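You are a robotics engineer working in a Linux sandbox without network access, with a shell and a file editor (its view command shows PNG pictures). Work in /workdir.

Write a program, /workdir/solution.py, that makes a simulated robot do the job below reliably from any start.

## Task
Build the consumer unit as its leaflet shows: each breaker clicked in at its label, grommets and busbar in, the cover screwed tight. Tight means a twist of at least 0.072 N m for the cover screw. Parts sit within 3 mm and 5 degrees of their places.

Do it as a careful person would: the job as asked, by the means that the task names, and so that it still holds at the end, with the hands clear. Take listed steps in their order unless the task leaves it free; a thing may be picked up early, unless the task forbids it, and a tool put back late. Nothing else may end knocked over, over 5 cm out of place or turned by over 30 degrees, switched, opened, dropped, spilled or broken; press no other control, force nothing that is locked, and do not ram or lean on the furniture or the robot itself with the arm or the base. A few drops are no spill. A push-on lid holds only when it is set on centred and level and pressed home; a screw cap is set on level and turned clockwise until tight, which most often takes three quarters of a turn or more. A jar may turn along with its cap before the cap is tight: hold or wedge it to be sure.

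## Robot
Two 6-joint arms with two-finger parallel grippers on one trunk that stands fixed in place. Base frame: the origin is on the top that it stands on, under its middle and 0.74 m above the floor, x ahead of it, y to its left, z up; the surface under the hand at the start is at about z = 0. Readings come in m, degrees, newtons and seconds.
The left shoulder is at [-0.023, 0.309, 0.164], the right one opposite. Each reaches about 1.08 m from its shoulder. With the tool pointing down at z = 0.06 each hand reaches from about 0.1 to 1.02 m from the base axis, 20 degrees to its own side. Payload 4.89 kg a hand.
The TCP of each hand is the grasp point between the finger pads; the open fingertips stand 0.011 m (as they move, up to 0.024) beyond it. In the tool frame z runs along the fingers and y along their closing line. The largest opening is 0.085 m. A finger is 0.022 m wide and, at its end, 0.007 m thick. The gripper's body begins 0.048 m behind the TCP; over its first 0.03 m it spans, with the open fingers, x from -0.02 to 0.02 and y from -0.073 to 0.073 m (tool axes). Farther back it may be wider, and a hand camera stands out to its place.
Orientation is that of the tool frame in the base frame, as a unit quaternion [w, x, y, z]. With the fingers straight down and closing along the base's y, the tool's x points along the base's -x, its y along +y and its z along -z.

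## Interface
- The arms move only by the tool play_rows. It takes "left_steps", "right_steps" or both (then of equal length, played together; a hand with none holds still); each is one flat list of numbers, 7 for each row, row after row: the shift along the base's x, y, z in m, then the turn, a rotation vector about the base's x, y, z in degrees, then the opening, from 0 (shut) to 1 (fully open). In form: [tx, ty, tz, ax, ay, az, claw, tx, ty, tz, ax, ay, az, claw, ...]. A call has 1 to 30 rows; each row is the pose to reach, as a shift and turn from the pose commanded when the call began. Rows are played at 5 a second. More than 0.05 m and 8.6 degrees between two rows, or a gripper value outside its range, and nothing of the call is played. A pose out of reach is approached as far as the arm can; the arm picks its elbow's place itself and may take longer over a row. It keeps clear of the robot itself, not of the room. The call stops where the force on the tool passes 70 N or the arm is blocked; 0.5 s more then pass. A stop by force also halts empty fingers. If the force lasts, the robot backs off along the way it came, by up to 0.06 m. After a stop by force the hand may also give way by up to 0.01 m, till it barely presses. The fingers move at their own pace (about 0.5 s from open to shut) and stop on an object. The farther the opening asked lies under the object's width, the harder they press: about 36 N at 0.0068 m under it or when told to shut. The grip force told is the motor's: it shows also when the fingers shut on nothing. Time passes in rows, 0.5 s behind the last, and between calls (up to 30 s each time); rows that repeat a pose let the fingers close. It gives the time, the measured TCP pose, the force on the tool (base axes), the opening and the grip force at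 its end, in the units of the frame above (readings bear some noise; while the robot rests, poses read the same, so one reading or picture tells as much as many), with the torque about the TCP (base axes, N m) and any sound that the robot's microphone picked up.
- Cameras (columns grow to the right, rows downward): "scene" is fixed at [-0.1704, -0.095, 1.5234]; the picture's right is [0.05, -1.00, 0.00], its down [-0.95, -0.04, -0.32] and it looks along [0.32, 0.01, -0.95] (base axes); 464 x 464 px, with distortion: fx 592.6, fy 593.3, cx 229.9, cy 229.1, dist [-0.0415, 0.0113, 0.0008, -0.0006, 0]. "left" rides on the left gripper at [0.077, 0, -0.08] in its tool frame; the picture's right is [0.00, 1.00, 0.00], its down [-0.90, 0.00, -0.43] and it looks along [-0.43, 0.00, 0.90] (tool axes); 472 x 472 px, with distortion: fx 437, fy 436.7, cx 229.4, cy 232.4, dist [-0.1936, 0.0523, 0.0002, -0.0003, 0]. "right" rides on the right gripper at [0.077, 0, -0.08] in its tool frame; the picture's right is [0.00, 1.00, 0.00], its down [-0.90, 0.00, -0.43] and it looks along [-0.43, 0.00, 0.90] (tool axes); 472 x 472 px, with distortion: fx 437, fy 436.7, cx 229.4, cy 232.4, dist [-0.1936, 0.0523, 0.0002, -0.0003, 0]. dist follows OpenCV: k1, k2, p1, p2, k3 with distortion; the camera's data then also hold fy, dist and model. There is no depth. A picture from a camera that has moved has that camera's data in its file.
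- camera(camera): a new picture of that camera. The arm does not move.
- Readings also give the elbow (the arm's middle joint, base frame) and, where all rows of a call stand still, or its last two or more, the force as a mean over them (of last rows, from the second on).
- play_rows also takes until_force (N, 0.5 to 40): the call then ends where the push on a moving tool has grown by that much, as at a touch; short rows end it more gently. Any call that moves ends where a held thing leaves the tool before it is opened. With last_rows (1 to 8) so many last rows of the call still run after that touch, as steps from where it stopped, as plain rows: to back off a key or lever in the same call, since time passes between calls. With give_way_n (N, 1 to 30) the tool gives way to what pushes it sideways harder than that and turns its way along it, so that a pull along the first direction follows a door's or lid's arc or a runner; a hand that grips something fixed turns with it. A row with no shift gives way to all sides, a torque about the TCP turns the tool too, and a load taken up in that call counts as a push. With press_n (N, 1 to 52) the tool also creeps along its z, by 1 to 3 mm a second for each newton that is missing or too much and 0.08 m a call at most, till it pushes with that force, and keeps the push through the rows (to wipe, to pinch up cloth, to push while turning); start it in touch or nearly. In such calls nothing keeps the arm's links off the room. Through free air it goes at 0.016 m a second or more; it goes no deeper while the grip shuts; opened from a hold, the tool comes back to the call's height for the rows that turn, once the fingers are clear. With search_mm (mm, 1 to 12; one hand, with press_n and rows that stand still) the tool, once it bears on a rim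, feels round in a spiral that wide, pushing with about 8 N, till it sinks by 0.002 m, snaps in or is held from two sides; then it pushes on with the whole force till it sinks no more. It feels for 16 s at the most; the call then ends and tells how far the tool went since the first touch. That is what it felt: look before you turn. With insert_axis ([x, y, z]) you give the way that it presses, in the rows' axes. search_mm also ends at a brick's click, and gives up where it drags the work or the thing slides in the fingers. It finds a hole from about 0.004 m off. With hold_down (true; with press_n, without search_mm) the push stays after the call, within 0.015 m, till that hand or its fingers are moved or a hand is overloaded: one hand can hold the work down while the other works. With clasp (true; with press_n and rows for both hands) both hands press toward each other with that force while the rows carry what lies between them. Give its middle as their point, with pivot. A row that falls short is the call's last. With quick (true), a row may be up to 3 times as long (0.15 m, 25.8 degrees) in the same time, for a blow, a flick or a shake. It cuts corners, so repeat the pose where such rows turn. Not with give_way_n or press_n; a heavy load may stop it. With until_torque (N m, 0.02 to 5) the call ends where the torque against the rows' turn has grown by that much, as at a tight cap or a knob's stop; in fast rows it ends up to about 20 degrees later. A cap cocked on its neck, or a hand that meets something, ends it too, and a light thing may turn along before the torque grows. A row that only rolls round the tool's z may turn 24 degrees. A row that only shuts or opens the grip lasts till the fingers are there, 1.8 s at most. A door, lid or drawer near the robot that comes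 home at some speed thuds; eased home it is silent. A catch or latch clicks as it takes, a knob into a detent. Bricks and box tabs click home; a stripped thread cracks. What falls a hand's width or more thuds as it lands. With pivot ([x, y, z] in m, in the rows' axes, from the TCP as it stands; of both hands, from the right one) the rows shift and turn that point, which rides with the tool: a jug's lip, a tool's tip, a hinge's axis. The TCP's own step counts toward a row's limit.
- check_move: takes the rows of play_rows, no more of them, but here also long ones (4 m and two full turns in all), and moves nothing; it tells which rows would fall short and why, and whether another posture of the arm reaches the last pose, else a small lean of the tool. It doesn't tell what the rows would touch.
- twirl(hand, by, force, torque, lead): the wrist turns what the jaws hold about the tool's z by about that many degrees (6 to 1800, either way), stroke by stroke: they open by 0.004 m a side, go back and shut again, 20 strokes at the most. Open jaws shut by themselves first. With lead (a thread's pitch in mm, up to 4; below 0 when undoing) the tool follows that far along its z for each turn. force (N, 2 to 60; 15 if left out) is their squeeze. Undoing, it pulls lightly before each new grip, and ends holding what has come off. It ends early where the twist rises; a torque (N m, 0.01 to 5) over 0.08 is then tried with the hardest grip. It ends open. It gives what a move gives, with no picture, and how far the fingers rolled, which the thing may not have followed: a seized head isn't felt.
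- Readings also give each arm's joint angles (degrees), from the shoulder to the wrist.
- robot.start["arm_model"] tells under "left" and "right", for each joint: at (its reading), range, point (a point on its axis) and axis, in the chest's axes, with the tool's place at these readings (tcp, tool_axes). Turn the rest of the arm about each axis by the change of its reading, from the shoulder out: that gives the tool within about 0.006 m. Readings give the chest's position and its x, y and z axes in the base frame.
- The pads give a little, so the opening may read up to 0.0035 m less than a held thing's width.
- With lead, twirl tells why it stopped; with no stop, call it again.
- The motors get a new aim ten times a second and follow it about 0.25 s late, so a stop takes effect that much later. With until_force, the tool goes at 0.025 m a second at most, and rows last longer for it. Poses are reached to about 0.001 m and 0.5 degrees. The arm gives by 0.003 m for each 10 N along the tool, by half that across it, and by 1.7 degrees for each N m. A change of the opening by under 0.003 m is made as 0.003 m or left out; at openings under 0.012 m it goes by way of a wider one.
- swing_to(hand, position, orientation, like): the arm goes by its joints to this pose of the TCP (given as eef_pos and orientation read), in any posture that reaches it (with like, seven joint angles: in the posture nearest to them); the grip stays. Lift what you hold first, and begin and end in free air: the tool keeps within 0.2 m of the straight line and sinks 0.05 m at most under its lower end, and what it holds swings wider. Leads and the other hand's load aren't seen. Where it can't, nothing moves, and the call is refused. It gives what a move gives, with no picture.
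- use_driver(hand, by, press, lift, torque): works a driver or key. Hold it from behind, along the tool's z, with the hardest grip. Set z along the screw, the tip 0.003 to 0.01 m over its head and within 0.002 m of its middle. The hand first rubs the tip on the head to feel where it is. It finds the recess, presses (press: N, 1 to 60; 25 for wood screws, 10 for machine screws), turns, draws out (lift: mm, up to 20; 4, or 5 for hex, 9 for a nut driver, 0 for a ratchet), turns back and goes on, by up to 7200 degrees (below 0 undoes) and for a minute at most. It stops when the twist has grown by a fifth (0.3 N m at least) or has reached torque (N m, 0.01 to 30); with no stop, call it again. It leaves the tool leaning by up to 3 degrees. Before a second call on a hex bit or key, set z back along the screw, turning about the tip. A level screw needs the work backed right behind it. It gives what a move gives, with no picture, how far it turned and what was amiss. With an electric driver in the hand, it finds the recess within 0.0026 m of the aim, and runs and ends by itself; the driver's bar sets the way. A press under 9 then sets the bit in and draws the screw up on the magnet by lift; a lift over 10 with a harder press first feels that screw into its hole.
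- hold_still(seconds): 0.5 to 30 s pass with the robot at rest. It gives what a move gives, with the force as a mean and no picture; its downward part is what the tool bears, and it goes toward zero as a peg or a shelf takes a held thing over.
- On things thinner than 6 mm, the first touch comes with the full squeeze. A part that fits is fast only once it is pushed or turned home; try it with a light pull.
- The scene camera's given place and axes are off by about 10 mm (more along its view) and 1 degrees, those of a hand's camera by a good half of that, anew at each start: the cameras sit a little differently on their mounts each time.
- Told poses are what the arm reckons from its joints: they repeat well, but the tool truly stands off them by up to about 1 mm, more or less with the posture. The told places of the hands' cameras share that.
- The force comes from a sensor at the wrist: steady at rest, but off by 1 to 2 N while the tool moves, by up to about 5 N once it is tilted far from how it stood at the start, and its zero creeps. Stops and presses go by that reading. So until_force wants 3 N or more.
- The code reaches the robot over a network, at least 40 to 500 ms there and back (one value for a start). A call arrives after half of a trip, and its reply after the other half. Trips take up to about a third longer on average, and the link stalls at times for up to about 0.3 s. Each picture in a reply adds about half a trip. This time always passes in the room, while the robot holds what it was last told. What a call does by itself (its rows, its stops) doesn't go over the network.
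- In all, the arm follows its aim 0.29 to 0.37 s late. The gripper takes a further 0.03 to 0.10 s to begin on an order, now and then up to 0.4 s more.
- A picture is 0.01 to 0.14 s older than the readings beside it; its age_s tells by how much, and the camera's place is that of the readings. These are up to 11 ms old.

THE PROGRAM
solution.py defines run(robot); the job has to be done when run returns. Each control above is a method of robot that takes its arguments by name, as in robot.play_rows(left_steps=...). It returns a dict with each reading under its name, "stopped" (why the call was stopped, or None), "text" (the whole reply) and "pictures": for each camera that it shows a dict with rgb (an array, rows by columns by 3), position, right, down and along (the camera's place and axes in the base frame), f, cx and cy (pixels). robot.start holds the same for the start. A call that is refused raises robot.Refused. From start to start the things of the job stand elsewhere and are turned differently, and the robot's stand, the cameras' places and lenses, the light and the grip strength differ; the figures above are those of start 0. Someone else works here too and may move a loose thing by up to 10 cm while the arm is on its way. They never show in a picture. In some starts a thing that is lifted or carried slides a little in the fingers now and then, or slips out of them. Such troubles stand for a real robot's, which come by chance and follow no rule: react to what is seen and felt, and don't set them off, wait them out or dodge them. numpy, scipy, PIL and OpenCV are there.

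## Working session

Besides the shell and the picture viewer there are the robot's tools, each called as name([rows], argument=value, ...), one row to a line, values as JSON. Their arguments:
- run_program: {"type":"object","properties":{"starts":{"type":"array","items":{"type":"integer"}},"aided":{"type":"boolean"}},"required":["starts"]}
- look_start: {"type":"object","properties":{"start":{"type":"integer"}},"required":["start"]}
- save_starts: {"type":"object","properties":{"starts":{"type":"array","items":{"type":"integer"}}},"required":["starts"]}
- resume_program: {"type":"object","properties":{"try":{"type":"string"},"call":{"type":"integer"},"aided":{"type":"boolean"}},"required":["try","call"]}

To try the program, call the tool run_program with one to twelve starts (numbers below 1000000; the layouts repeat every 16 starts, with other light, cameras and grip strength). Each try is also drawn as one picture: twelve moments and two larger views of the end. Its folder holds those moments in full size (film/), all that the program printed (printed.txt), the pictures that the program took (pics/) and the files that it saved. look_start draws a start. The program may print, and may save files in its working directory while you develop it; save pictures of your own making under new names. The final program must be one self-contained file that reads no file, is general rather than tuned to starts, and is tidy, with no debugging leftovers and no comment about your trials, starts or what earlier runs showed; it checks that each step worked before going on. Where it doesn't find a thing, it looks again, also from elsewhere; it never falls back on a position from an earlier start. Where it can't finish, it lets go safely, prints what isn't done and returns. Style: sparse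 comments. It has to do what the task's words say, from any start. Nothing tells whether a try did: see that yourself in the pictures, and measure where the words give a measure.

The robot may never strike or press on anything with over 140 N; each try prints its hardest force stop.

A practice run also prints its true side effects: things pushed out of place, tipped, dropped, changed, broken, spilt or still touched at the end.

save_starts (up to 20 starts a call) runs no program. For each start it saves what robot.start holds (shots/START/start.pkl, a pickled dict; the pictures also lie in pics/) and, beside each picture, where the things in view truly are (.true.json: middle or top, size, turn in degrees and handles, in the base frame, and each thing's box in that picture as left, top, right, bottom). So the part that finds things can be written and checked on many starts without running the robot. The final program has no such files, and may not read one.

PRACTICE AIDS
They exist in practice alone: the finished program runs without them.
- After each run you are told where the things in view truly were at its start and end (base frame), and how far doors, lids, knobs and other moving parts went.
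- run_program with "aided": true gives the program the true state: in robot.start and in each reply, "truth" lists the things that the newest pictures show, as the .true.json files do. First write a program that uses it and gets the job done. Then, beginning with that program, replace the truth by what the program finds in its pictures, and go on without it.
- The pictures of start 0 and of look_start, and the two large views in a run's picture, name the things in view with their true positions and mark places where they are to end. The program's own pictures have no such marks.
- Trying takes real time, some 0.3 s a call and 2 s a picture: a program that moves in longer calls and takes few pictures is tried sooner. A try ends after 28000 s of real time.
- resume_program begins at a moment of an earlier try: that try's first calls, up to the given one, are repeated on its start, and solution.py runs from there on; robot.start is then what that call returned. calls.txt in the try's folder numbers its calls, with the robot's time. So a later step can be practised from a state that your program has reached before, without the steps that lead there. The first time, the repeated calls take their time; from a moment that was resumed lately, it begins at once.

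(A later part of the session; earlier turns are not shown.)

```bash
cd /workdir; cat src/f_parts.py src/g_arm.py
```

```text
# ---------------------------------------------------------------- the parts and the ways to hold them

HALF_TURN = turn(rz(180))
RAIL_Z, SLOT_Y, SLOT_Z, NOTCH_Y, NOTCH_Z, RIM_Z, LID_Z = np.array([17.2, -35, 54.5, 73.45, 51.5, 82.7, 86.3]) * MM
NOTCHES, HOLES = np.array([-60, 0, 60]) * MM, np.array([-104, 104]) * MM
BREAKERS = {"red": ("main switch", 2), "black": ("earth leakage breaker", 2), "purple": ("oven breaker", 1),
            "yellow": ("hob breaker", 1), "blue": ("socket breaker", 1), "orange": ("fan breaker", 1),
            "green": ("lighting breaker", 1), "white": ("blanking piece", 1)}


def resting(shape, R):
    return pose((0, 0, -(shape.corners @ R[2]).min()), R)


class Grip:
    """The TCP's pose on a part, the width that it holds, and the opening that it comes and goes with."""

    def __init__(self, T, width, opening, cost, final):
        self.T, self.width, self.opening, self.cost, self.final = T, width, opening, cost, final


def grips(across, width, spares, tips, cost=0.0, final=False, ahead=-Z):
    """tips holds (the middle of the fingertips in mm, the hand's lean from ahead about the closing line)."""
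    found = []
    for (tip, lean), (k, spare), side in itertools.product(tips, enumerate(spares), (1, -1)):
        R = aiming(from_rotvec(math.radians(lean) * across) @ ahead, side * across)
        T = pose(np.array(tip) * MM - tip_reach(width * MM - 0.002) * R[:, 2], R)
        found.append(Grip(T, width * MM, (width + 2 * spare) * MM, cost + 0.3 * k + final * abs(lean) / 20, final))
    return found


def leaning(leans, low):
    """Fingertips that lean both ways, with their lower corner at this height."""
    return [((0, 0, low + 11 * math.sin(math.radians(a))), s * a) for a in leans for s in (-1, 1)]


class Kind:
    """rests are the ways to lie on the table, the usual ones first; after the turn twin, a part looks much the same."""

    def __init__(self, plain, rests, holds=(), usual=1, twin=None):
        self.plain, self.rests, self.grips, self.usual, self.twin = plain, rests, holds, usual, twin


def breaker_kind(ways):
    plain = breaker_shape(ways, None)
    holds = grips(Y, 44.2, (9, 5), [((x, 0, 49), 0) for x in ((-4, 4) if ways == 1 else (0,))], final=True)
    holds += grips(Y, 44.2, (9, 5), leaning((25, 45, 60, 90), 48.5))
    holds += grips(X, 18 * ways - 0.5, (7,), [((0, 0, 44), 0)] + leaning((25, 50), 42), 0.5)
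    for s in (-1, 1):
        holds += grips(Z, 45.5, (8,), [((0, y, 22.75), a) for y in (-36, 36) for a in (-30, 0, 30)], 1.0, ahead=s * X)
    return Kind(plain, [resting(plain, R) for R in (rz(0), ry(90), rx(90))], holds, ways, HALF_TURN)


def grommet_kind():
    holds = grips(Y, 9, (8, 4), [((0, 0, 14), 0)], final=True)
    holds += grips(Y, 9, (8, 4), [((x, 0, 18), 0) for x in (-5, 0, 5)], 0.5, True)
    holds += grips(Y, 9, (8, 4), leaning((25, 45), 12) + leaning((25,), 17) + [((0, 0, 12), a) for a in (-135, 135)])
    holds += grips(X, 34, (7,), [((0, 0, 16), 0)] + [((0, s * y, z), -s * a) for s in (-1, 1)
                                                     for y, z, a in ((4.3, 12, 45), (-3.4, 15, 90))], 0.5)
    rests = [resting(GROMMET, R) for R in (rz(0), rx(90), ry(90), rx(180))]
    return Kind(GROMMET, rests, holds, twin=rests[3])


def busbar_kind():
    def tab(*tips):
        return [((0, s * y, z), -s * a) for y, z, a in tips for s in (-1, 1)]

    holds = grips(X, 21.4, (7,), tab((3, 16, 0), (3.5, 18, 20), (5.4, 15.6, 35)), final=True)
    holds += grips(X, 21.4, (7,), tab((-3.4, 26.5, 90), (1, 20, 65)))
    return Kind(BUSBAR, [pose(), resting(BUSBAR, rx(90))], holds, 2)


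def screw_kind():
    """In a tight place the hand leans, with a corner of the fingertips at the screw, and may be turned askew."""
    def cornered(x, across):
        edge = 11 * np.cross(Z, across)
        return [([x, 0, 0.5] + np.sign(a) * from_rotvec(math.radians(a) * across) @ edge, a)
                for a in (0, -15, 15, -30, 30, -40, 40, -50, 50, -60, 60)]

    holds = [grip for grip in grips(Y, 8.9, (5,), [((8, 0, 0.5), 0)], final=True) if grip.T[0, 0] > 0]
    for askew in (0, -15, 15, -30, 30, 90, 75, 105):
        across, side = rz(askew) @ Y, abs(askew) < 45
        holds += grips(across, 8.9 if side else 17.5, (5, 3.5), cornered(1.6 if side else -5.3, across),
                       0.3 + abs(wrap(2 * askew) if side else askew - 90) / 60 + 0.7 * (not side))
    for grip in holds:
        grip.T = inv(SCREW_LYING) @ grip.T
    return Kind(SCREW, [SCREW_LYING], holds)


KINDS = {
    1: breaker_kind(1), 2: breaker_kind(2), "grommet": grommet_kind(), "busbar": busbar_kind(), "screw": screw_kind(),
    "cover": Kind(COVER, [shift(z=0.006)], grips(Y, 11, (5,), [((0, 36.95, 7), 0)], final=True), twin=HALF_TURN),
    "driver": Kind(DRIVER, [shift(z=0.006)], grips(Y, 42, (12,), [((0, 0, 185), 0)], final=True), twin=HALF_TURN),
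    "rack": Kind(RACK, [pose()]), "holder": Kind(HOLDER, [pose()]), "block": Kind(BLOCK, [pose()]),
    "leaflet": Kind(LEAFLET, [pose((0, 0, 0.005), rx(55))]),
}


class Part(Thing):
    """A thing of the job. In its place it may stand in so many ways, evenly turned about z."""

    def __init__(self, name, ways=1, kind=None, shape=None, paint=None):
        self.kind, self.ways, self.paint, self.done = KINDS[kind or name], ways, paint, False
        super().__init__(name, shape or self.kind.plain, None)

    def look_alikes(self, T):
        return [T] if self.kind.twin is None or self.paint == "white" else [T, T @ self.kind.twin]


def inventory():
    parts = [Part(name, 1 + (paint == "white"), width, None if paint == "white" else breaker_shape(width, paint), paint)
             for paint, (name, width) in BREAKERS.items()]
    parts += [Part(name, 2) for name in ("grommet", "grommet", "grommet", "busbar")]
    parts += [Part(name) for name in ("cover", "rack", "holder", "block")]
    return parts + [Part("leaflet", shape=LEAFLET_BULK), Part("driver", 12)]


# ---------------------------------------------------------------- moving and looking

class Trouble(Exception):
    """A step didn't work out."""


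class Astray(Trouble):
    """A part isn't where it was thought to be."""


PARKED = np.array([100.0, -25, 70, 45, 90, 0])
CAMERA_LEAN = 25.5


class Arm:
    def __init__(self, bench, name):
        start = bench.robot.start
        self.bench, self.name = bench, name
        self.chain = Chain(start["arm_model"][name], np.array(start["chest position"]))
        self.read(start)
        self.opening = min(self.gap, FULL_GAP)
        self.mount, self.load, self.box, self.way_out, self.heard = np.eye(4), None, None, None, ""
        self.lens = inv(self.T) @ View(start["pictures"][name], self.mount).told

    def read(self, reply):
        w, x, y, z = reply[self.name + "_orientation"]
        self.T = pose(reply[self.name + "_eef_pos"], Rotation.from_quat([x, y, z, w]).as_matrix())
        self.q = np.delete(np.array(reply[self.name + "_joint angles"], float), 2)
        self.gap, self.force = reply[self.name + "_finger_gap"], np.array(reply[self.name + "_ft_force"])

    @property
    def other(self):
        return next(arm for arm in self.bench.arms if arm is not self)

    @property
    def parked(self):
        return effort(self.q, PARKED) < 0.03

    @property
    def held(self):
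        return self.T @ self.load.T

    def call(self, tool, **arguments):
        reply = getattr(self.bench.robot, tool)(**arguments)
        for arm in self.bench.arms:
            arm.read(reply)
        self.heard += str(reply.get("heard", ""))
        if self.load and self.gap < 0.003:
            raise Astray(f"the {self.load.name} slipped from the fingers")
        return reply

    def rows(self, poses):
        claw = min(1.0, self.opening / FULL_GAP)
        return {self.name + "_steps": [float(v) for T in poses for v in (
            *(T[:3, 3] - self.T[:3, 3]), *np.degrees(rotvec(T[:3, :3] @ self.T[:3, :3].T)), claw)]}

    def play(self, poses, **options):
        """Plays TCP poses as rows, till they end or one call is stopped; gives the last reply."""
        while True:
            n = next((k for k, T in enumerate(poses[:30]) if apart(self.T, T)[1] > 165), 30)
            part, poses = poses[:n], poses[n:]
            reply = self.call("play_rows", **self.rows(part), **options)
            if reply["stopped"] or not poses or apart(self.T, part[-1])[0] > 0.008:
                return reply

    def follow(self, poses):
        reply = self.play(poses + poses[-1:])
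        far, angle = apart(self.T, poses[-1])
        if reply["stopped"] or far > 0.008 or angle > 3:
            raise Trouble(reply["stopped"] or f"the {self.name} hand fell short")

    def straight(self, T, step=0.02):
        self.follow(line(self.T, T, step))

    def touch(self, T, force=5, step=0.005):
        """Goes straight toward T; tells whether something was met on the way."""
        stopped = self.play(line(self.T, T, step) + [T], until_force=force)["stopped"]
        if not stopped and apart(self.T, T)[0] > 0.004:
            raise Trouble(f"the {self.name} hand fell short")
        return bool(stopped)

    def settle(self, T):
        """Comes down to T till it is met closely: the joints stick, but alike each time."""
        for _ in range(4):
            self.follow([shift(z=z) @ T for z in (0.006, 0.008, 0.004, 0)])
            if np.linalg.norm((self.T - T)[:2, 3]) < 0.00025:
                break

    def press(self, force, **options):
        """Pushes down with this force, and eases off again."""
        before = self.force[2]
        self.play([self.T] * 8, press_n=force, insert_axis=[0, 0, -1], **options)
        self.play([shift(z=0.00034 * max(0, self.force[2] - before)) @ self.T] * 2)

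    def grip(self, opening):
        self.opening = opening
        return self.play([self.T] * 3)

    def space(self, gap=None, load=None, without=(), floor=0.0, other=None):
        things = [t for t in self.bench.obstacles() if t not in without]
        balls = None if load is None else moved(load.T, part_balls(load.shape))
        other = arm_things(self.other.chain, PARKED if other is None else other)
        return Space(self.chain, things, other, self.gap if gap is None else gap, balls, floor)

    def travel(self, q):
        """Goes to a posture, above all that may stand on the table."""
        if q is None:
            raise Trouble(f"the place is out of the {self.name} arm's reach")
        if q is not PARKED and not self.other.parked:
            self.other.travel(PARKED)
        self.way_out = None
        gap = self.gap if self.load else max(self.gap, self.opening)
        way = route(self.space(gap, self.load, floor=self.bench.floor, other=self.other.q), self.q, q)
        if way is None:
            raise Trouble(f"there is no free way for the {self.name} arm")
        poses = []
        for a, b in zip(way, way[1:]):
            fine = [self.chain.fk(a + (b - a) * t) for t in np.linspace(0, 1, 41)]
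            steps = np.array([apart(A, B) for A, B in zip(fine, fine[1:])]) / [0.04, 7.5]
            along = np.r_[0, np.cumsum(steps.max(1) + 1e-9)]
            marks = np.interp(np.linspace(0, along[-1], math.ceil(along[-1]) + 1), along, np.linspace(0, 1, 41))
            poses += [self.chain.fk(a + (b - a) * t) for t in marks]
        self.follow(poses[1:])

    def screens(self, q, other):
        return arm_things(self.chain, q)[:5] + arm_things(self.other.chain, other) + MAST

    def look(self):
        picture = self.bench.robot.camera(camera=self.name)["pictures"][self.name]
        fingers = Thing("fingers", finger_shape(self.gap), self.T)
        return View(picture, self.mount, [fingers] + self.screens(self.q, self.other.q))

    def outlook(self, target, distance, angles, others=()):
        """The handiest posture for a view of target, of these (heading, lean, cost); None if there is none."""
        options, space = [], self.space(floor=self.bench.floor)
        for yaw, lean, cost in angles:
            R = rz(yaw) @ ry(CAMERA_LEAN - lean) @ DOWN
            T = pose(target - distance * R @ self.lens[:3, 2] - R @ self.lens[:3, 3], R)
            T[2, 3] = max(T[2, 3], self.bench.floor + 0.026)
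            q = self.chain.ik(T, margin=8)
            if q is not None:
                options.append((cost + effort(q, self.q), q, carry(T, self.lens[:3, 3])))
        for _, q, eye in sorted(options, key=lambda o: o[0]):
            if (space.gaps(q) >= WAY_MARGINS).all() and in_sight(eye, target[None], [*self.screens(q, PARKED), *others])[0]:
                return q
        return None

    def look_at(self, target, distance, angles, others=()):
        q = self.outlook(np.asarray(target, float), distance, angles, others)
        if q is None:
            return None
        self.opening = FULL_GAP
        self.travel(q)
        return self.look()


def angles(leans, yaws=range(-180, 180, 15)):
    """Camera headings and leans; each later lean is less welcome."""
    return [(yaw, lean, 0.4 * k) for k, lean in enumerate(leans) for yaw in yaws]
```

```bash
cd /workdir; cat src/h_bench.py src/i_plan.py
```

```text
# ---------------------------------------------------------------- what is on the table

def block_out(x, y, height):
    return Thing("unseen", Shape([box("grey", x, y, (0, height))], 10000), pose())


def misfits(parts, T, views, others):
    """How unlike each of these parts of one kind the thing at T is; breakers differ by their levers."""
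    if parts[0].paint is None:
        return [0] * len(parts)
    shape = breaker_shape(BREAKERS[parts[0].paint][1], "red")
    levers = [contrast(tones(shape, place, views, others), "red", "white") for place in (T, T @ HALF_TURN)]
    return [(max if part.paint == "white" else min)(unlikeness(lever, part.paint) for lever in levers) for part in parts]


def fit_part(part, T, views, others, loyalty=0.0, **options):
    """Like fit, but whichever way round the part shows best; the other way has to win by loyalty."""
    fits = [fit(part.shape, place, views, others=others, **options) for place in part.look_alikes(T)]
    return max(fits, key=lambda f: (f[1] - 0.4) * f[2] + loyalty * (f is fits[0]))


class Bench:
    """The robot, and what it knows of the table."""

    def __init__(self, robot):
        self.robot = robot
        self.arms = [Arm(self, name) for name in HANDS]
        self.things, self.lost, self.specks, self.floor = [], inventory(), [], 0.27
        self.unseen = [block_out((710, 1500), 1500, 420)] + [Thing("foot", FLANGE, pose(a.chain.base)) for a in self.arms]
        self.stands = [MAST[0]] + [Thing("foot", FOOT, pose(arm.chain.base)) for arm in self.arms]

    def obstacles(self):
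        return self.things + self.unseen

    def named(self, name):
        return [t for t in self.things if t.name == name]

    def besides(self, *things):
        return [t for t in self.things if t not in things]

    def find_box(self):
        for arm in self.arms:
            for x, y in itertools.product((0.35, 0.2, 0.5), (0, -0.22, 0.22, -0.44, 0.44)):
                view = arm.look_at((x, y, 0), 0.46, angles((10, 25)))
                if view is not None:
                    T, score, count = spot_box(view, np.array([x, y]), 0.1, pose(), 180)
                    if score > 0.6 and count > 200:
                        return T
        raise Trouble("the box is nowhere to be seen")

    def calibrate(self, arm, T):
        views, side = [], np.sign(arm.chain.base[1])
        for sights in (((110, 25), (45, 45), (0, 5), (-45, 45), (-110, 25)), ((80, 15), (20, 30), (-20, 30), (-80, 15))):
            for yaw, lean in sights:
                views.append(arm.look_at(T[:3, 3] + 0.04 * Z, 0.36, angles((lean, 25), side * yaw + np.array([-20, 0, 20]))))
            views = [v for v in views if v]
            arm.box, score = calibrate(arm.mount, T, views)
            if score > 0.55:
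                return views
        raise Trouble(f"the {arm.name} camera's pictures of the box don't agree")

    def sights(self, arm, shifted):
        """Points that this hand looks at to scan its side of the table."""
        points = [self.centre + [x, y, 0] for k, y in enumerate(np.linspace(-0.42, 0.42, 7))
                  for x in ((-0.22, 0.05), (0.05, -0.22))[k % 2]]
        own = points[6:] if arm.name == "left" else points[:6][::-1]
        return [p + shifted * np.array([0.05, 0.03, 0]) for p in own]

    def scan(self, arm, k=0):
        leans = ((0, 15, 30), (20, 30, 5), (30, 15, 0))[k]
        return [v for v in (arm.look_at(p, 0.41, angles(leans)) for p in self.sights(arm, (0, 1, -1)[k])) if v]

    def survey(self):
        T, views = self.find_box(), []
        self.centre = T[:3, 3] * [1, 1, 0]
        self.area = np.array([(-0.06, self.centre[1] - 0.58), (0.67, self.centre[1] + 0.62)])
        for arm in self.arms:
            views += self.calibrate(arm, T) + self.scan(arm)
            T = arm.box
        self.box = Thing("box", BASE, blend(self.arms[0].box, self.arms[1].box, 0.5))
        self.things = [self.box]
        for k in range(3):
            views += [view for arm in self.arms[::-1] if k for view in self.scan(arm, k)]
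            survey = Survey(views, *self.area)
            self.take_stock(survey, thorough=k > 0, first=k == 0)
            if not self.lost:
                break
        self.insist()
        self.specks, self.labels = self.likely_screws(survey, 4), self.read_labels(views)
        self.fence()

    def insist(self):
        self.lost = [part for part in self.lost if part.kind.grips]
        if self.lost:
            raise Trouble("can't find the " + " and the ".join(part.name for part in self.lost))

    def fence(self):
        """From here on the hands may go low, except beyond what has been looked at."""
        for (_, y), s in zip(self.area, (-1, 1)):
            self.unseen += [block_out((160, 1500), (y / MM, s * 2000), 70),
                            block_out((440, 1500), (y / MM - s * 40, s * 2000), 275),
                            block_out(1500, (s * max(abs(y) / MM + 150, 720), s * 2000), 200)]
        self.floor = 0.1

    def place(self, part, T):
        part.T = T
        self.lost.remove(part)
        self.things.append(part)

    def take_stock(self, survey, thorough=True, first=False):
        """Places the lost things that the survey shows, the large ones first."""
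        def add(*names, **options):
            lost = {KINDS[name]: [part for part in self.lost if part.kind is KINDS[name]] for name in names}
            wanted = [(kind, kind.plain, kind.rests if thorough else kind.rests[:kind.usual], len(parts))
                      for kind, parts in lost.items() if parts]
            found = survey.pick_out(wanted, self.things + self.stands, **options)
            for kind, parts in lost.items():
                seen = [t for t in found if t.name is kind]
                others = [self.things + [t for t in found if t is not thing] for thing in seen]
                costs = [misfits(parts, thing.T, survey.views, rest) for thing, rest in zip(seen, others)]
                for i, k in zip(*linear_sum_assignment(np.reshape(costs, (len(seen), len(parts))))):
                    T = seen[i].T
                    self.place(parts[k], T if kind.twin is None else fit_part(parts[k], T, survey.views, others[i], reaches=(3, 2))[0])

        survey.forget([] if first else self.things)
        for name in ("cover", "rack", "holder"):
            add(name, least=0.65)
        survey.forget(self.things)
        add("leaflet")
        add("block")
        for block, driver in itertools.product(self.named("block"), [p for p in self.lost if p.name == "driver"]):
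            T, score, _ = fit_part(driver, block.T @ driver.kind.rests[0], survey.views, self.things, reaches=(3, 2))
            note("driver", score)
            if score > 0.4:
                self.place(driver, T)
        survey.forget(self.named("leaflet") + self.named("driver") if first else self.things)
        add(1, 2, least=0.58)
        if first:
            self.things += survey.foreign(self.things + self.stands)
        survey.forget(self.things)
        add("grommet", "busbar", hints=self.slots(), least=0.53)

    def slots(self):
        """Where grommets and busbar may stand in their rack."""
        places = [("grommet", shift(x, 0, 0.008)) for x in (-0.14, -0.08, -0.02)] + [("busbar", shift(0.1, 0, 0.0075))]
        return [(KINDS[name], T @ place) for rack in self.named("rack") for T in (rack.T, rack.T @ HALF_TURN) for name, place in places]

    def likely_screws(self, survey, most):
        survey.forget(self.things + self.stands)
        specks = [p for _, p in survey.specks(most + 8)]
        return [p for p in specks if ((p[:2] > self.area[0] + 0.06) & (p[:2] < self.area[1] - 0.06)).all()][:most]

    def look_round(self, point, distance, count, others=()):
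        """Pictures of a point from several sides."""
        views = []
        for arm in sorted(self.arms, key=lambda a: abs(np.linalg.norm(point - a.chain.base) - 0.45) + 0.15 * a.parked):
            yaws = range(-180, 180, 15)
            while len(views) < count and (view := arm.look_at(point, distance, angles((20, 35, 5), yaws), others)):
                views.append(view)
                yaws = [yaw for yaw in yaws if abs(wrap(yaw + 180 - heading(arm.T[:3, 0]))) > 55]
        return views

    def surveys(self, part):
        """Ever wider looks at the table, from where the part was last."""
        if part.T is not None:
            middle, views = part.middle * [1, 1, 0], []
            for distance in (0.32, 0.46):
                views += self.look_round(middle, distance, 3)
                yield Survey(views, middle[:2] - distance / 2, middle[:2] + distance / 2)
        views = []
        for k in (1, 2):
            views += [view for arm in sorted(self.arms, key=lambda a: a.parked) for view in self.scan(arm, k)]
            yield Survey(views, *self.area)

    def search(self, part):
        """Finds a part that has gone astray, and any other that is seen to have moved."""
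        self.things, self.lost = self.besides(part), [part]
        if part.shape is SCREW and part.T is None and self.find_screw(part):
            return
        for survey in self.surveys(part):
            for thing in [t for t in self.things if isinstance(t, Part) and not t.done and t.shape not in (SCREW, LEAFLET_BULK)]:
                _, score, count = fit(thing.shape, thing.T, survey.views, reaches=(4, 3, 2), others=self.besides(thing))
                if count > 60 and score < 0.35:
                    note("gone", thing.name, score, count)
                    self.things.remove(thing)
                    self.lost.append(thing)
            if any(thing.shape is not SCREW for thing in self.lost):
                self.take_stock(survey)
            if part.shape is SCREW and part in self.lost:
                self.specks = self.likely_screws(survey, 3) + self.specks
                self.find_screw(part, 3)
            note("search", len(survey.views), [t.name for t in self.lost], part.middle if part.T is not None else "", part.T[2, :3] if part.T is not None else "")
            if not any(thing.kind.grips for thing in self.lost):
                break
        self.insist()

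    def find_screw(self, screw, most=None):
        """Has a close look at one speck after the other."""
        for speck in self.specks[:most]:
            self.specks.pop(0)
            views = self.look_round(speck, 0.22, 2, self.things)
            T, score = lying_screw(speck, views, self.things) if views else (None, 0)
            note("speck", speck, score)
            if score > 0.66:
                self.place(screw, T)
                return True
        return False

    def read_labels(self, views):
        """The middle of each breaker's place along the rail, by the colours of the label strip."""
        paints, ways, costs = [p for p in BREAKERS for _ in range(BREAKERS[p][1])], np.arange(-81, 82, 18) * MM, []
        for x in ways:
            P = carry(self.box.T, [(x, 0.072, 0.044), (x, 0.072, 0.0505)])
            facing = [v for v in views if unit(v.T[:3, 3] - P[0]) @ self.box.T[:3, 1] < -0.3 and v.sees(P, [self.box]).all()]
            if not facing:
                raise Trouble("the labels can't be read")
            ratio = np.median([np.log(np.divide(*(v.sample(v.project(P))[:, 0] + 1))) for v in facing], 0)
            costs.append([unlikeness(ratio, p) for p in paints])
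        labels = np.array(paints)[linear_sum_assignment(costs)[1]]
        return {BREAKERS[p][0]: ways[labels == p].mean() for p in BREAKERS}


# ---------------------------------------------------------------- choosing a hand and a grip

CARRY_Z = 0.112


def approach(tool):
    """The pose from which the hand comes in along its fingers."""
    return tool @ shift(z=-max(0.08, (0.13 - tool[2, 3]) / max(-tool[2, 2], 0.5)))


def hoist(shape, T, tool):
    """The tool pose that takes a part at T clear of all that stands on the table."""
    if shape is SCREW and T[2, 3] < 0.02:
        return approach(tool)
    return shift(z=max(0.025, CARRY_Z - carry(T, shape.corners)[:, 2].min())) @ tool


class Move:
    """Taking a part with this arm and grip to a target: a pose on the table, or at last one in the box's frame."""

    def __init__(self, cost, arm, grip, target, final):
        self.cost, self.arm, self.grip, self.target, self.final = cost, arm, grip, target, final


ROOMY, USUAL, TIGHT, SQUEEZE = (0.008, 0.008), (0.002, 0.001), (0.0005, 0.001), (0.0003, -0.008)
STEEP = 0.45


def downward(grip, T):
    return -(T @ grip.T)[2, 2]


class Planner:
    def __init__(self, bench, part, without=()):
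        self.bench, self.part, self.without, self.spaces = bench, part, [part, *without], {}
        self.holds = list(itertools.product(bench.arms, part.kind.grips))

    def cost(self, arm, grip, T, margins=USUAL):
        """How awkward it is to take or leave the part at T like this; infinite where it can't be done."""
        tool = T @ grip.T
        if tool[2, 2] > -0.05 or moved(tool, hand_balls(grip.width - 0.002))[:, 2].min() < 0.0003:
            return np.inf
        top = hoist(self.part.shape, T, tool)
        way = [arm.chain.ik(P, margin=5) for P in (tool, blend(tool, top, 0.025 / apart(tool, top)[0]), top, approach(tool))]
        if any(q is None or q[2] < 18 or not 14 < q[4] < 166 for q in way) or np.ptp(way, axis=0).max() > 70:
            return np.inf
        if (arm, grip.opening) not in self.spaces:
            self.spaces[arm, grip.opening] = arm.space(grip.opening, without=self.without)
        room = np.inf
        for q in way:
            gaps = self.spaces[arm, grip.opening].gaps(q)
            if (gaps < [*margins, 0]).any():
                return np.inf
            room = min(room, gaps[0], gaps[1] + 0.003)
        stretch = max(0, 40 - way[0][2]) / 40 + 0.3 * np.linalg.norm(tool[:3, 3] - arm.chain.base)
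        return max(0, 1 - room / 0.01) + grip.cost + stretch

    def options(self, T, holds, margins):
        costs = [(self.cost(arm, grip, T, margins), arm, grip) for arm, grip in holds]
        return sorted((c for c in costs if c[0] < np.inf), key=lambda c: c[0])

    def endings(self, places, holds=None):
        """The ways to put the part in one of these places."""
        holds = holds or [hold for hold in self.holds if hold[1].final]
        goals = [place @ turn(rz(360 * k / self.part.ways)) for place in places for k in range(self.part.ways)]
        return [Move(cost, arm, grip, goal, True) for goal in goals
                for cost, arm, grip in self.options(self.bench.box.T @ goal, holds, TIGHT)]

    def rests(self):
        """The part's ways to lie, beginning with the present one."""
        rests = self.part.kind.rests
        rests = rests + [rest @ HALF_TURN for rest in rests if abs(rest[2, 2]) < 0.1]
        present = max(rests, key=lambda rest: rest[2, :3] @ self.part.T[2, :3])
        return [present] + [rest for rest in rests if rest is not present]

    def spots(self, rest):
        """Free places on the table, the handiest first."""
        bench, shape = self.bench, self.part.shape
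        (_, low), (_, high) = bench.area
        points = np.array(list(itertools.product(np.arange(0.12, 0.56, 0.02), np.arange(low + 0.12, high - 0.12, 0.02), [0.004])))
        specks = [Thing("speck", SCREW, pose(p)) for p in bench.specks]
        solids = Solids([t for t in bench.obstacles() + bench.stands + specks if t is not self.part])
        free = solids.gaps(np.c_[points, np.zeros(len(points))])
        way = np.linalg.norm(points - self.part.middle, axis=1) + np.linalg.norm(points - bench.box.middle, axis=1)
        rest, tried = pose(-carry(rest, shape.centre) * [1, 1, 0]) @ rest, []
        for k in np.argsort(0.15 * way - np.minimum(free, 0.09)):
            if free[k] > 0.02 and all(np.linalg.norm(points[k] - p) > 0.035 for p in tried):
                tried.append(points[k])
                places = [pose(points[k] * [1, 1, 0], rz(yaw)) @ rest for yaw in range(0, 360, 30)]
                yield [T for T in places if solids.gaps(moved(T, part_balls(shape))).min() > 0.012]

    def to_table(self, rest, starts, onward=None):
        """A move to a free place, from which one of the onward holds can take the part again."""
        starts = [start for start in starts if downward(start[2], rest) > STEEP][:10]
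        holds = [hold for hold in onward or () if downward(hold[1], rest) > STEEP]
        for places in itertools.islice(self.spots(rest), 30 if starts and (holds or onward is None) else 0):
            moves = [Move(first + cost - downward(grip, T), arm, grip, T, False) for T in places
                     if onward is None or any(self.cost(*hold, T, ROOMY) < np.inf for hold in holds)
                     for first, arm, grip in starts for cost in [self.cost(arm, grip, T, (0.005, 0.004))] if cost < np.inf]
            if moves:
                return min(moves, key=lambda m: m.cost)
        return None

    def starts(self, margins, failed=()):
        options = self.options(self.part.T, self.holds, margins)
        return [option for option in options if option[1:] not in failed] or options

    def next_move(self, places, margins, failed=()):
        """Straight to one of the places if one grip will do, else to the table, nearer to such a grip."""
        starts, endings = self.starts(margins, failed), self.endings(places)
        direct = [Move(cost + end.cost, arm, grip, end.target, True)
                  for cost, arm, grip in starts for end in endings if end.arm is arm and end.grip is grip]
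        if direct or self.part.name == "driver":
            return min(direct, key=lambda m: m.cost, default=None)
        onward, rests = list(dict.fromkeys((end.arm, end.grip) for end in endings)), self.rests()
        for _ in range(3):
            for rest in rests:
                if move := self.to_table(rest, starts, onward):
                    return move
            useful = [rest for rest in rests if any(downward(grip, rest) > STEEP for _, grip in onward)]
            onward = [hold for hold in self.holds if any(downward(hold[1], rest) > STEEP for rest in useful)]
        return None
```

```bash
cd /workdir; cat src/j_work.py src/k_run.py dev/rec.py
```

```text
# ---------------------------------------------------------------- taking and placing

NEARBY = spread((6, 6, 0.4), (0.4, 0.4, 5))
FIRM, SLIPPED = spread((0.6, 1.5, 0.3), (0.4, 1.5, 0.6)), spread((4, 1.5, 4), (0.5, 8, 0.6))
FIXED = spread((1.5, 1.5, 0.7), (0.15, 0.15, 0.3))
WIDE = (14, 8, 4, 3, 2, 2)
TRIES = 10
SCREW_LENGTH, STANDING, TIGHT_NM = 0.014, 0.005, 0.1


class Fitting:
    """How a part goes in: the points that it passes and the height at which it is caught, from its place; the push."""

    def __init__(self, way, caught, force, clicks=False):
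        self.way, self.caught, self.force, self.clicks = np.array(way) * MM, caught * MM, force, clicks


class Work:
    def __init__(self, bench):
        self.bench = bench

    def locate(self, part, arm):
        """Fits the part to a new picture; tells whether it was about where it was thought to be."""
        views, others = [arm.look()], self.bench.besides(part)
        if part.shape is SCREW:
            T, score = lying_screw(part.middle, views, others, 5)
            seen = score > 0.6
        else:
            T, score, count = fit_part(part, part.T, views, others, 4, sigma=NEARBY, reaches=WIDE, slack=0)
            seen = score > 0.5 and count > 20
        note("locate", part.name, score, (T - part.T)[:3, 3] / MM, apart(T, part.T)[1])
        if not seen:
            raise Astray(f"the {part.name} has moved")
        (far, angle), part.T = apart(T, part.T), T
        return far < 0.01 and angle < 15

    def take(self, part, move):
        arm, grip, screw = move.arm, move.grip, part.shape is SCREW
        arm.opening = grip.opening
        arm.travel(arm.chain.ik(approach(part.T @ grip.T)))
        arm.way_out = arm.T
        for back in (0.016, 0.002) if screw else (0, 0):
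            if not self.locate(part, arm):
                return False
            tool = part.T @ grip.T
            if back == 0 and (np.array(apart(arm.T, tool)) < [0.002, 2]).all():
                break
            if apart(arm.T, tool)[0] > 0.07:
                arm.straight(tool @ shift(z=-0.06))
            if arm.touch(tool @ shift(z=-back), 6):
                raise Astray(f"something is in the way of the {part.name}")
        if screw:
            arm.settle(shift(z=0.003) @ tool)
            arm.touch(shift(z=-0.004) @ tool, 3, 0.001)
        note("down", (arm.T - tool)[:3, 3] / MM, apart(arm.T, tool)[1])
        held = inv(shift(z=screw * (tool - arm.T)[2, 3]) @ arm.T) @ part.T
        arm.grip(0)
        note("gap", arm.gap, grip.width)
        if abs(arm.gap - grip.width) > 0.003:
            arm.grip(grip.opening)
            raise Astray(f"the fingers missed the {part.name}")
        arm.load, arm.way_out = Thing(part.name, part.shape, held), hoist(part.shape, part.T, arm.T)
        self.bench.things.remove(part)
        arm.straight(arm.way_out)
        return True

    def check_hold(self, arm, view):
        """Corrects the load's place in the hand."""
        axes, shape = arm.T[:3, :3], arm.load.shape
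        if shape is SCREW:
            head = carry(arm.held, 0.002 * Z)
            poses = [nudge(arm.held, spread((0, 0, 0), (0, pitch, yaw)), head, axes)
                     for pitch in range(-24, 25, 4) for yaw in range(-18, 19, 2)]
            T, score = match_screw(poses, lattice(2, 0.25, *axes.T[:2]), [view])
        else:
            def from_(T, sigma):
                return fit(shape, T, [view], sigma, axes, WIDE[1:], pivot=arm.T[:3, 3], slack=0)

            T, score, _ = from_(arm.held, FIRM)
            slips = [(0, 0, 0)] + [(x, z, a) for x in (-5, 0, 5) for z in (0, 5) for a in (-10, 0, 10) if score < 0.55]
            slid = max((from_(nudge(arm.held, spread((x, 0, z), (0, a, 0)), arm.T[:3, 3], axes), SLIPPED) for x, z, a in slips),
                       key=lambda f: f[1])
            note("   firm", score, "slid", slid[1], slid[2], (inv(arm.T) @ slid[0] - arm.load.T)[:3, 3] / MM)
            if slid[1] > score + 0.05:
                T, score = slid[:2]
        held = inv(arm.T) @ T
        note("in hand", score, (held - arm.load.T)[:3, 3] / MM, np.degrees(rotvec(held[:3, :3] @ arm.load.T[:3, :3].T)))
        if score < 0.4:
            raise Trouble(f"can't see how the {arm.load.name} is held")
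        arm.load.T = held

    def box_from(self, arm, view):
        """The box's pose as this arm has it in its present posture."""
        others = self.bench.besides(self.bench.box) + ([Thing("load", arm.load.shape, arm.held)] if arm.load else [])
        T, score, count = fit(BASE, arm.box, [view], FIXED, reaches=(8, 5, 3, 2), others=others, slack=0)
        note("box", score, count, (inv(arm.box) @ T)[:3, 3] / MM)
        return T if score > 0.5 and count > 30 else arm.box

    def let_go(self, part, move):
        arm = move.arm
        part.T, arm.load = arm.held, None
        self.bench.things.append(part)
        arm.grip(move.grip.opening)
        arm.way_out = approach(arm.T)
        arm.straight(arm.way_out)

    def carry_to(self, part, move, T):
        arm = move.arm
        arm.travel(arm.chain.ik(hoist(part.shape, T, T @ move.grip.T)))
        arm.way_out = arm.T

    def set_down(self, part, move):
        arm = move.arm
        self.carry_to(part, move, move.target)
        if part.shape is not SCREW:
            with contextlib.suppress(Trouble):
                self.check_hold(arm, arm.look())
        tool = move.target @ inv(arm.load.T)
        if arm.touch(shift(z=0.012) @ tool):
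            self.bench.unseen.append(Thing("unseen", tube(30, arm.held[2, 3] / MM), pose(move.target[:3, 3] * [1, 1, 0])))
            raise Trouble("the place on the table isn't free")
        arm.touch(shift(z=-0.008) @ tool, 3, 0.001)
        note("set", (arm.T - tool)[:3, 3] / MM)
        self.let_go(part, move)
        part.T = move.target

    def aim(self, part, move):
        """Looks at the load and the box; gives the load's place in the box, as this arm has it."""
        arm, grip = move.arm, move.grip
        view = arm.look()
        self.check_hold(arm, view)
        far, angle = apart(arm.load.T, inv(grip.T))
        as_held = Grip(inv(arm.load.T), grip.width, grip.opening, 0, True)
        if (far > 0.004 or angle > 5) and Planner(self.bench, part).cost(arm, as_held, self.bench.box.T @ move.target, SQUEEZE) == np.inf:
            raise Trouble(f"the {part.name} has slid in the fingers")
        return self.box_from(arm, view)

    def seat(self, part, move, fitting):
        arm = move.arm
        self.carry_to(part, move, arm.box @ shift(fitting.way[0, 0]) @ move.target)
        for attempt in range(4):
            box = self.aim(part, move)
            tool, arm.heard = box @ move.target @ inv(arm.load.T), ""

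            def at(point):
                return pose(box[:3, :3] @ point) @ tool

            def height():
                return (arm.T - tool)[2, 3]

            if not any(arm.touch(at(point)) for point in fitting.way):
                arm.touch(at(-0.004 * Z), 5, 0.002)
            note("touch", (arm.T - tool)[:3, 3] / MM, arm.force)
            if fitting.caught < height() < fitting.way[-1, 2]:
                arm.press(9, search_mm=2 + attempt)
                note("search", (arm.T - tool)[:3, 3] / MM, arm.force)
                if 0.003 < height() < fitting.caught:
                    arm.touch(shift(z=-0.004 - height()) @ arm.T, 8, 0.002)
                    note("on", (arm.T - tool)[:3, 3] / MM, arm.force)
            if height() < fitting.caught:
                arm.press(fitting.force + 2 * attempt)
                note("press", (arm.T - tool)[:3, 3] / MM, arm.force, arm.heard)
                if height() < 0.0025 and (not fitting.clicks or "snap" in arm.heard or self.is_fast(arm)):
                    self.let_go(part, move)
                    return self.confirm(part, move)
            arm.straight(arm.way_out, 0.01)
        raise Trouble(f"the {part.name} won't go in")

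    def is_fast(self, arm):
        """Tries the load with a light pull."""
        start = arm.T
        fast = arm.touch(shift(z=0.003) @ start, 3, 0.0005)
        note("fast", fast, (arm.T - start)[:3, 3] / MM)
        return fast

    def confirm(self, part, move):
        """Sees that the part has stayed in its place."""
        arm, bench = move.arm, self.bench
        part.T = bench.box.T @ move.target
        for attempt in range(3):
            view = arm.look_at(part.middle, 0.2 + 0.05 * attempt, angles((20, 35))) if attempt else arm.look()
            if view is None:
                continue
            goal, others = self.box_from(arm, view) @ move.target, bench.besides(part)
            if part.shape is SCREW:
                T, score = match_screw([goal], lattice(2, 0.4, Z, view.T[:3, 0]), [view])
                count = 50
            else:
                T, score, count = fit(part.shape, goal, [view], spread((2, 2, 2), (2, 2, 2)), others=others, slack=0)
            far, angle = apart(T, goal)
            note("seated", score, count, (inv(goal) @ T)[:3, 3] / MM, angle)
            if score > 0.52 and count > 20 and far < 0.003 and angle < 4:
                part.done = True
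                return
        raise Astray(f"the {part.name} isn't in its place")

    def stand_in_hole(self, screw, move):
        """Feels for the hole with the screw's tip, each time where it is likeliest."""
        arm = move.arm
        self.carry_to(screw, move, arm.box @ move.target)
        for _ in range(3):
            tool = self.aim(screw, move) @ move.target @ inv(arm.load.T)
            on_lid, offsets = shift(z=SCREW_LENGTH - STANDING) @ tool, lattice(4, 0.2)
            belief = np.exp(-0.5 * (offsets ** 2).sum(1) / 0.0012 ** 2)
            for _ in range(12):
                offset = offsets[ndimage.gaussian_filter(belief.reshape(41, 41), 2.5).argmax()]
                arm.settle(pose(offset + 0.004 * Z) @ on_lid)
                arm.touch(pose(offset - 0.012 * Z) @ on_lid, 3, 0.001)
                reached = (arm.T - on_lid)[:3, 3]
                note("probe", offset[:2] / MM, reached / MM)
                if reached[2] < -0.0062:
                    self.let_go(screw, move)
                    return self.confirm(screw, move)
                miss = np.linalg.norm((offsets - reached)[:, :2], axis=1)
                in_thread, in_lid = (1 / (1 + np.exp((miss - radius) / 0.00015)) for radius in (0.0006, 0.0015))
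                belief *= 0.04 + (in_lid - in_thread if reached[2] < -0.0017 else 1 - in_lid)
                arm.straight(shift(z=0.006 - reached[2]) @ arm.T, 0.004)
            arm.straight(arm.way_out)
        raise Trouble("the screw doesn't find its hole")

    def plan(self, part, places, failed):
        """The next move: of this part, or else of a neighbour that is in its way."""
        bench = self.bench
        for margins in (USUAL, SQUEEZE):
            if move := Planner(bench, part).next_move(places, margins, failed):
                return part, move
        loose = [t for t in bench.besides(part) if isinstance(t, Part) and t.kind.grips and not t.done and t.name != "driver"]
        for neighbour in sorted(loose, key=lambda t: np.linalg.norm(t.middle - part.middle))[:4]:
            planner = Planner(bench, neighbour)
            if Planner(bench, part, [neighbour]).next_move(places, USUAL):
                bench.unseen.append(Thing("unseen", tube(110, 1), pose(part.middle * [1, 1, 0])))
                move = planner.to_table(planner.rests()[0], planner.starts(USUAL))
                bench.unseen.pop()
                if move:
                    return neighbour, move
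        raise Trouble(f"no hand can get at the {part.name}")

    def recover(self, part, move, trouble):
        """Gets the hand clear and empty, and finds out where the part is."""
        arm = move.arm
        for _ in range(3):
            try:
                if arm.load and arm.gap < 0.003:
                    part.T, arm.load = arm.held, None
                if arm.way_out is not None:
                    arm.play(line(arm.T, arm.way_out, 0.01))
                if arm.load:
                    self.put_away(part, move)
                break
            except Trouble as again:
                note("again", again)
                trouble = again
        if isinstance(trouble, Astray):
            self.bench.search(part)

    def put_away(self, part, move):
        if part.name == "driver":
            return self.return_driver(part, move)
        planner = Planner(self.bench, part)
        for rest in planner.rests():
            if down := planner.to_table(rest, [(0, move.arm, move.grip)]):
                return self.set_down(part, down)
        raise Trouble(f"there is no place for the {part.name}")

    def persist(self, part, places, finish):
        """Brings the part to one of the places, by way of the table if need be, and has finish do the rest."""
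        failed, last = [], None
        for _ in range(TRIES):
            thing, move = self.plan(part, places, failed)
            note("plan", thing.name, move.arm.name, move.final, move.cost, downward(move.grip, thing.T))
            try:
                if not self.take(thing, move):
                    move.arm.straight(move.arm.way_out)
                elif move.final:
                    return finish(part, move)
                else:
                    self.set_down(thing, move)
            except Trouble as trouble:
                note("TROUBLE", trouble)
                failed, last = failed + [(move.arm, move.grip)] * (not isinstance(trouble, Astray)), trouble
                self.recover(thing, move, trouble)
        raise Trouble(str(last or f"the {part.name} can't be gripped as needed"))

    def install(self, part, places, fitting=None):
        """Puts the part in whichever of the places is free and handiest."""
        taken = [inv(self.bench.box.T) @ t.T for t in self.bench.named(part.name) if t.done]
        free = [place for place in places if all(apart(place, T)[0] > MM for T in taken)]
        self.persist(part, free, functools.partial(self.seat, fitting=fitting) if fitting else self.stand_in_hole)

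    def drive(self, driver, move, screw):
        arm, head = move.arm, inv(self.bench.box.T) @ screw.T
        place = pose(head[:3, 3] + 0.01 * Z)
        ends = Planner(self.bench, driver).endings([place], [(arm, move.grip)])
        if not ends:
            raise Trouble("the driver can't be brought to the screw")
        end = min(ends, key=lambda m: m.cost + apart(arm.held, arm.box @ m.target)[1] / 200)
        self.carry_to(driver, end, arm.box @ end.target)
        for dx, dy in ((0, 0), (0, 0), (2, 0), (-2, 0), (0, 2), (0, -2)):
            tool = shift(dx * MM, dy * MM) @ self.aim(driver, end) @ end.target @ inv(arm.load.T)
            arm.touch(tool)
            arm.heard = ""
            reply = arm.call("use_driver", hand=arm.name, by=5400, press=10, lift=4, torque=TIGHT_NM)
            sunk = (tool - arm.T)[2, 3]
            note("drive", reply["stopped"], arm.heard, (arm.T - tool)[:3, 3] / MM)
            arm.straight(shift(z=0.012) @ arm.T, 0.005)
            arm.straight(arm.way_out)
            if "twist" in str(reply["stopped"]) and sunk > 0.0115:
                return
        raise Trouble("a screw won't go tight")

    def return_driver(self, driver, move):
        arm = move.arm
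        self.carry_to(driver, move, driver.T)
        for attempt in range(3):
            self.check_hold(arm, arm.look())
            tool = driver.T @ inv(arm.load.T)
            arm.touch(shift(z=-0.004) @ tool)
            note("home", (arm.T - tool)[:3, 3] / MM)
            if (arm.T - tool)[2, 3] > 0.05:
                arm.press(6, search_mm=3 + attempt)
                arm.touch(shift(z=(tool - arm.T)[2, 3] - 0.004) @ arm.T)
                note("home", (arm.T - tool)[:3, 3] / MM)
            if (arm.T - tool)[2, 3] < 0.006:
                return self.let_go(driver, move)
            arm.straight(arm.way_out)
        raise Trouble("the driver won't go into its block")

    def tighten(self):
        loose = self.bench.named("screw")

        def finish(driver, move):
            while loose:
                self.drive(driver, move, loose[0])
                loose.pop(0)
            self.return_driver(driver, move)

        self.persist(self.bench.named("driver")[0], [shift(z=LID_Z + 0.015)], finish)

    def clear_hands(self):
        for arm in self.bench.arms:
            with contextlib.suppress(Trouble):
                if arm.load:
                    arm.touch(shift(z=-arm.held[2, 3] - 0.005) @ arm.T)
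                    arm.load = None
                    arm.grip(min(arm.gap + 0.016, FULL_GAP))
                    arm.straight(approach(arm.T))
                if not arm.parked:
                    arm.travel(PARKED)


# ---------------------------------------------------------------- the job

def steps(bench):
    """The leaflet's steps in their order, as (what is to be done, how)."""
    work = Work(bench)

    def grommet():
        part = next(t for t in bench.named("grommet") if not t.done)
        work.install(part, [shift(x, NOTCH_Y, NOTCH_Z) for x in NOTCHES], Fitting([(0, 0, 35)], 26, 24))

    def breaker(name):
        x = bench.labels[name]
        over = 69 if x > 0.07 else 11
        work.install(bench.named(name)[0], [shift(x, 0, RAIL_Z)], Fitting([(2, 0, over), (0, 0, over - 1)], 3.3, 22, True))

    def busbar():
        ways = [bench.labels[name] for paint, (name, width) in BREAKERS.items() if width == 1 and paint != "white"]
        x = np.mean(ways) + np.sign(bench.labels[BREAKERS["black"][0]] - np.mean(ways)) * 0.009
        work.install(bench.named("busbar")[0], [shift(x, SLOT_Y, SLOT_Z)], Fitting([(0, 0, 13)], 6, 24))

    def cover():
        work.install(bench.named("cover")[0], [shift(z=RIM_Z)], Fitting([(0, 0, 18)], 3, 8))

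    def screw():
        part = Part("screw", 24)
        bench.search(part)
        work.install(part, [shift(x, 0, LID_Z + STANDING) for x in HOLES])

    return ([("finding the parts", bench.survey)] + [(f"grommet {k + 1}", grommet) for k in range(3)]
            + [(name, functools.partial(breaker, name)) for name, _ in BREAKERS.values()]
            + [("busbar", busbar), ("cover", cover), ("screw 1", screw), ("screw 2", screw), ("tightening", work.tighten)])


def run(robot):
    bench = Bench(robot)
    to_do = steps(bench)
    try:
        while to_do:
            to_do[0][1]()
            to_do.pop(0)
        print("The consumer unit is built.")
    except (Trouble, robot.Refused) as trouble:
        print(f"Stopped: {trouble}. Not done: {', '.join(name for name, _ in to_do)}.")
    Work(bench).clear_hands()


# ---- development only: recording
import pickle, time, sys, traceback, glob, os
class Rec:
    def __init__(s, robot, n=0):
        s.r, s.start, s.Refused, s.n = robot, robot.start, robot.Refused, n
        s.f = open('rec.pkl', 'ab'); s.put('start', {}, robot.start); s.log = open('log.txt', 'a'); s.clock = 0; s.truth = robot.start.get('truth')
    def put(s, name, kw, reply):
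        r = dict(reply)
        if r.get('pictures'): r['pictures'] = {k: dict(p, rgb=cv2.imencode('.png', np.asarray(p['rgb']))[1]) for k, p in r['pictures'].items()}
        pickle.dump((name, kw, r), s.f); s.f.flush()
    def __getattr__(s, name):
        if name.startswith('__'): raise AttributeError(name)
        def call(**kw):
            s.n += 1
            try: reply = getattr(s.r, name)(**kw)
            except s.Refused as e:
                s.put(name, kw, {'refused': str(e)}); print(s.n, name, 'REFUSED', e, file=s.log, flush=True); raise
            s.put(name, kw, reply); s.clock = reply.get('clock', s.clock); s.truth = reply.get('truth') or s.truth
            h = next((k[:-6] for k in kw if k.endswith('_steps')), kw.get('hand', kw.get('camera')))
            o = {k: v for k, v in kw.items() if not k.endswith('_steps')}
            t = reply['text']; t = t.split('chest axes')[-1].split('\n', 1)[1:] if 'chest axes' in t else [t]
            print(s.n, s.clock, name, h, len(kw.get(f'{h}_steps', [])) // 7, o, reply.get(f'{h}_eef_pos', ''), reply.get(f'{h}_ft_force', ''), reply.get(f'{h}_finger_gap', ''), ' | '.join(t).replace('\n', ' | ')[:600], file=s.log, flush=True)
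            return reply
        return call
def save_state(bench, name):
    r = bench.robot; bench.robot = None
    class P(pickle.Pickler):
        def persistent_id(s, o):
            if isinstance(o, type) and o.__name__ in globals() and globals()[o.__name__] is o: return ('g', o.__name__)
            if isinstance(o, Kind): return ('k', next(k for k, v in KINDS.items() if v is o))
            if isinstance(o, Shape):
                for k, v in globals().items():
                    if v is o: return ('g', k)
    with open('state_%s_%d.pkl' % (name, r.n), 'wb') as f: P(f).dump(bench)
    bench.robot = r
def load_state(path):
    class U(pickle.Unpickler):
        def persistent_load(s, p): return KINDS[p[1]] if p[0] == 'k' else globals()[p[1]]
    return U(open(path, 'rb')).load()
REC = [None]
def note(*a):
    f = lambda x: np.round(x, 1 if np.abs(x).max() > 3 else 2).tolist() if isinstance(x, np.ndarray) else round(float(x), 4 if abs(x) < .1 else 2) if isinstance(x, (float, np.floating)) else str(x)[:90]
    if REC[0] is not None:
        with open('notes.txt', 'a') as h: print(getattr(REC[0], 'n', ''), *map(f, a), file=h)
def resume(robot, path):
    """continue from a saved state"""
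    path = glob.glob('/workdir/runs/' + path)[0]
    r = REC[0] = Rec(robot, int(path.split('_')[-1][:-4])); b = load_state(path); b.robot = r
    for a in b.arms: a.read(robot.start)
    return r, b
def true_of(r, name, p):
    return min((t for t in r.truth or [] if t['name'] == name), key=lambda t: np.linalg.norm(t['centre'] - p), default=None)
def devrun(robot, path=None, last=99):
    t = time.time()
    if path: r, b = resume(robot, path); first = int(path.split('state_')[1].split('_')[0]) + 1
    else: r = REC[0] = Rec(robot); b = Bench(r); first = 0
    try:
        for k, (name, step) in list(enumerate(steps(b)))[first:last + 1]:
            note('==', k, name, round(r.clock), round(time.time() - t)); step(); save_state(b, '%02d' % k)
        note('== DONE', round(r.clock), round(time.time() - t), round(time.process_time()))
    except (Trouble, robot.Refused) as e: note('== FAILED', name, e); print('FAILED', name, e)
    except Exception: note('== CRASH'); open('crash.txt', 'w').write(traceback.format_exc()); print(traceback.format_exc()[-200:]); return
    if last == 99: Work(b).clear_hands()
```

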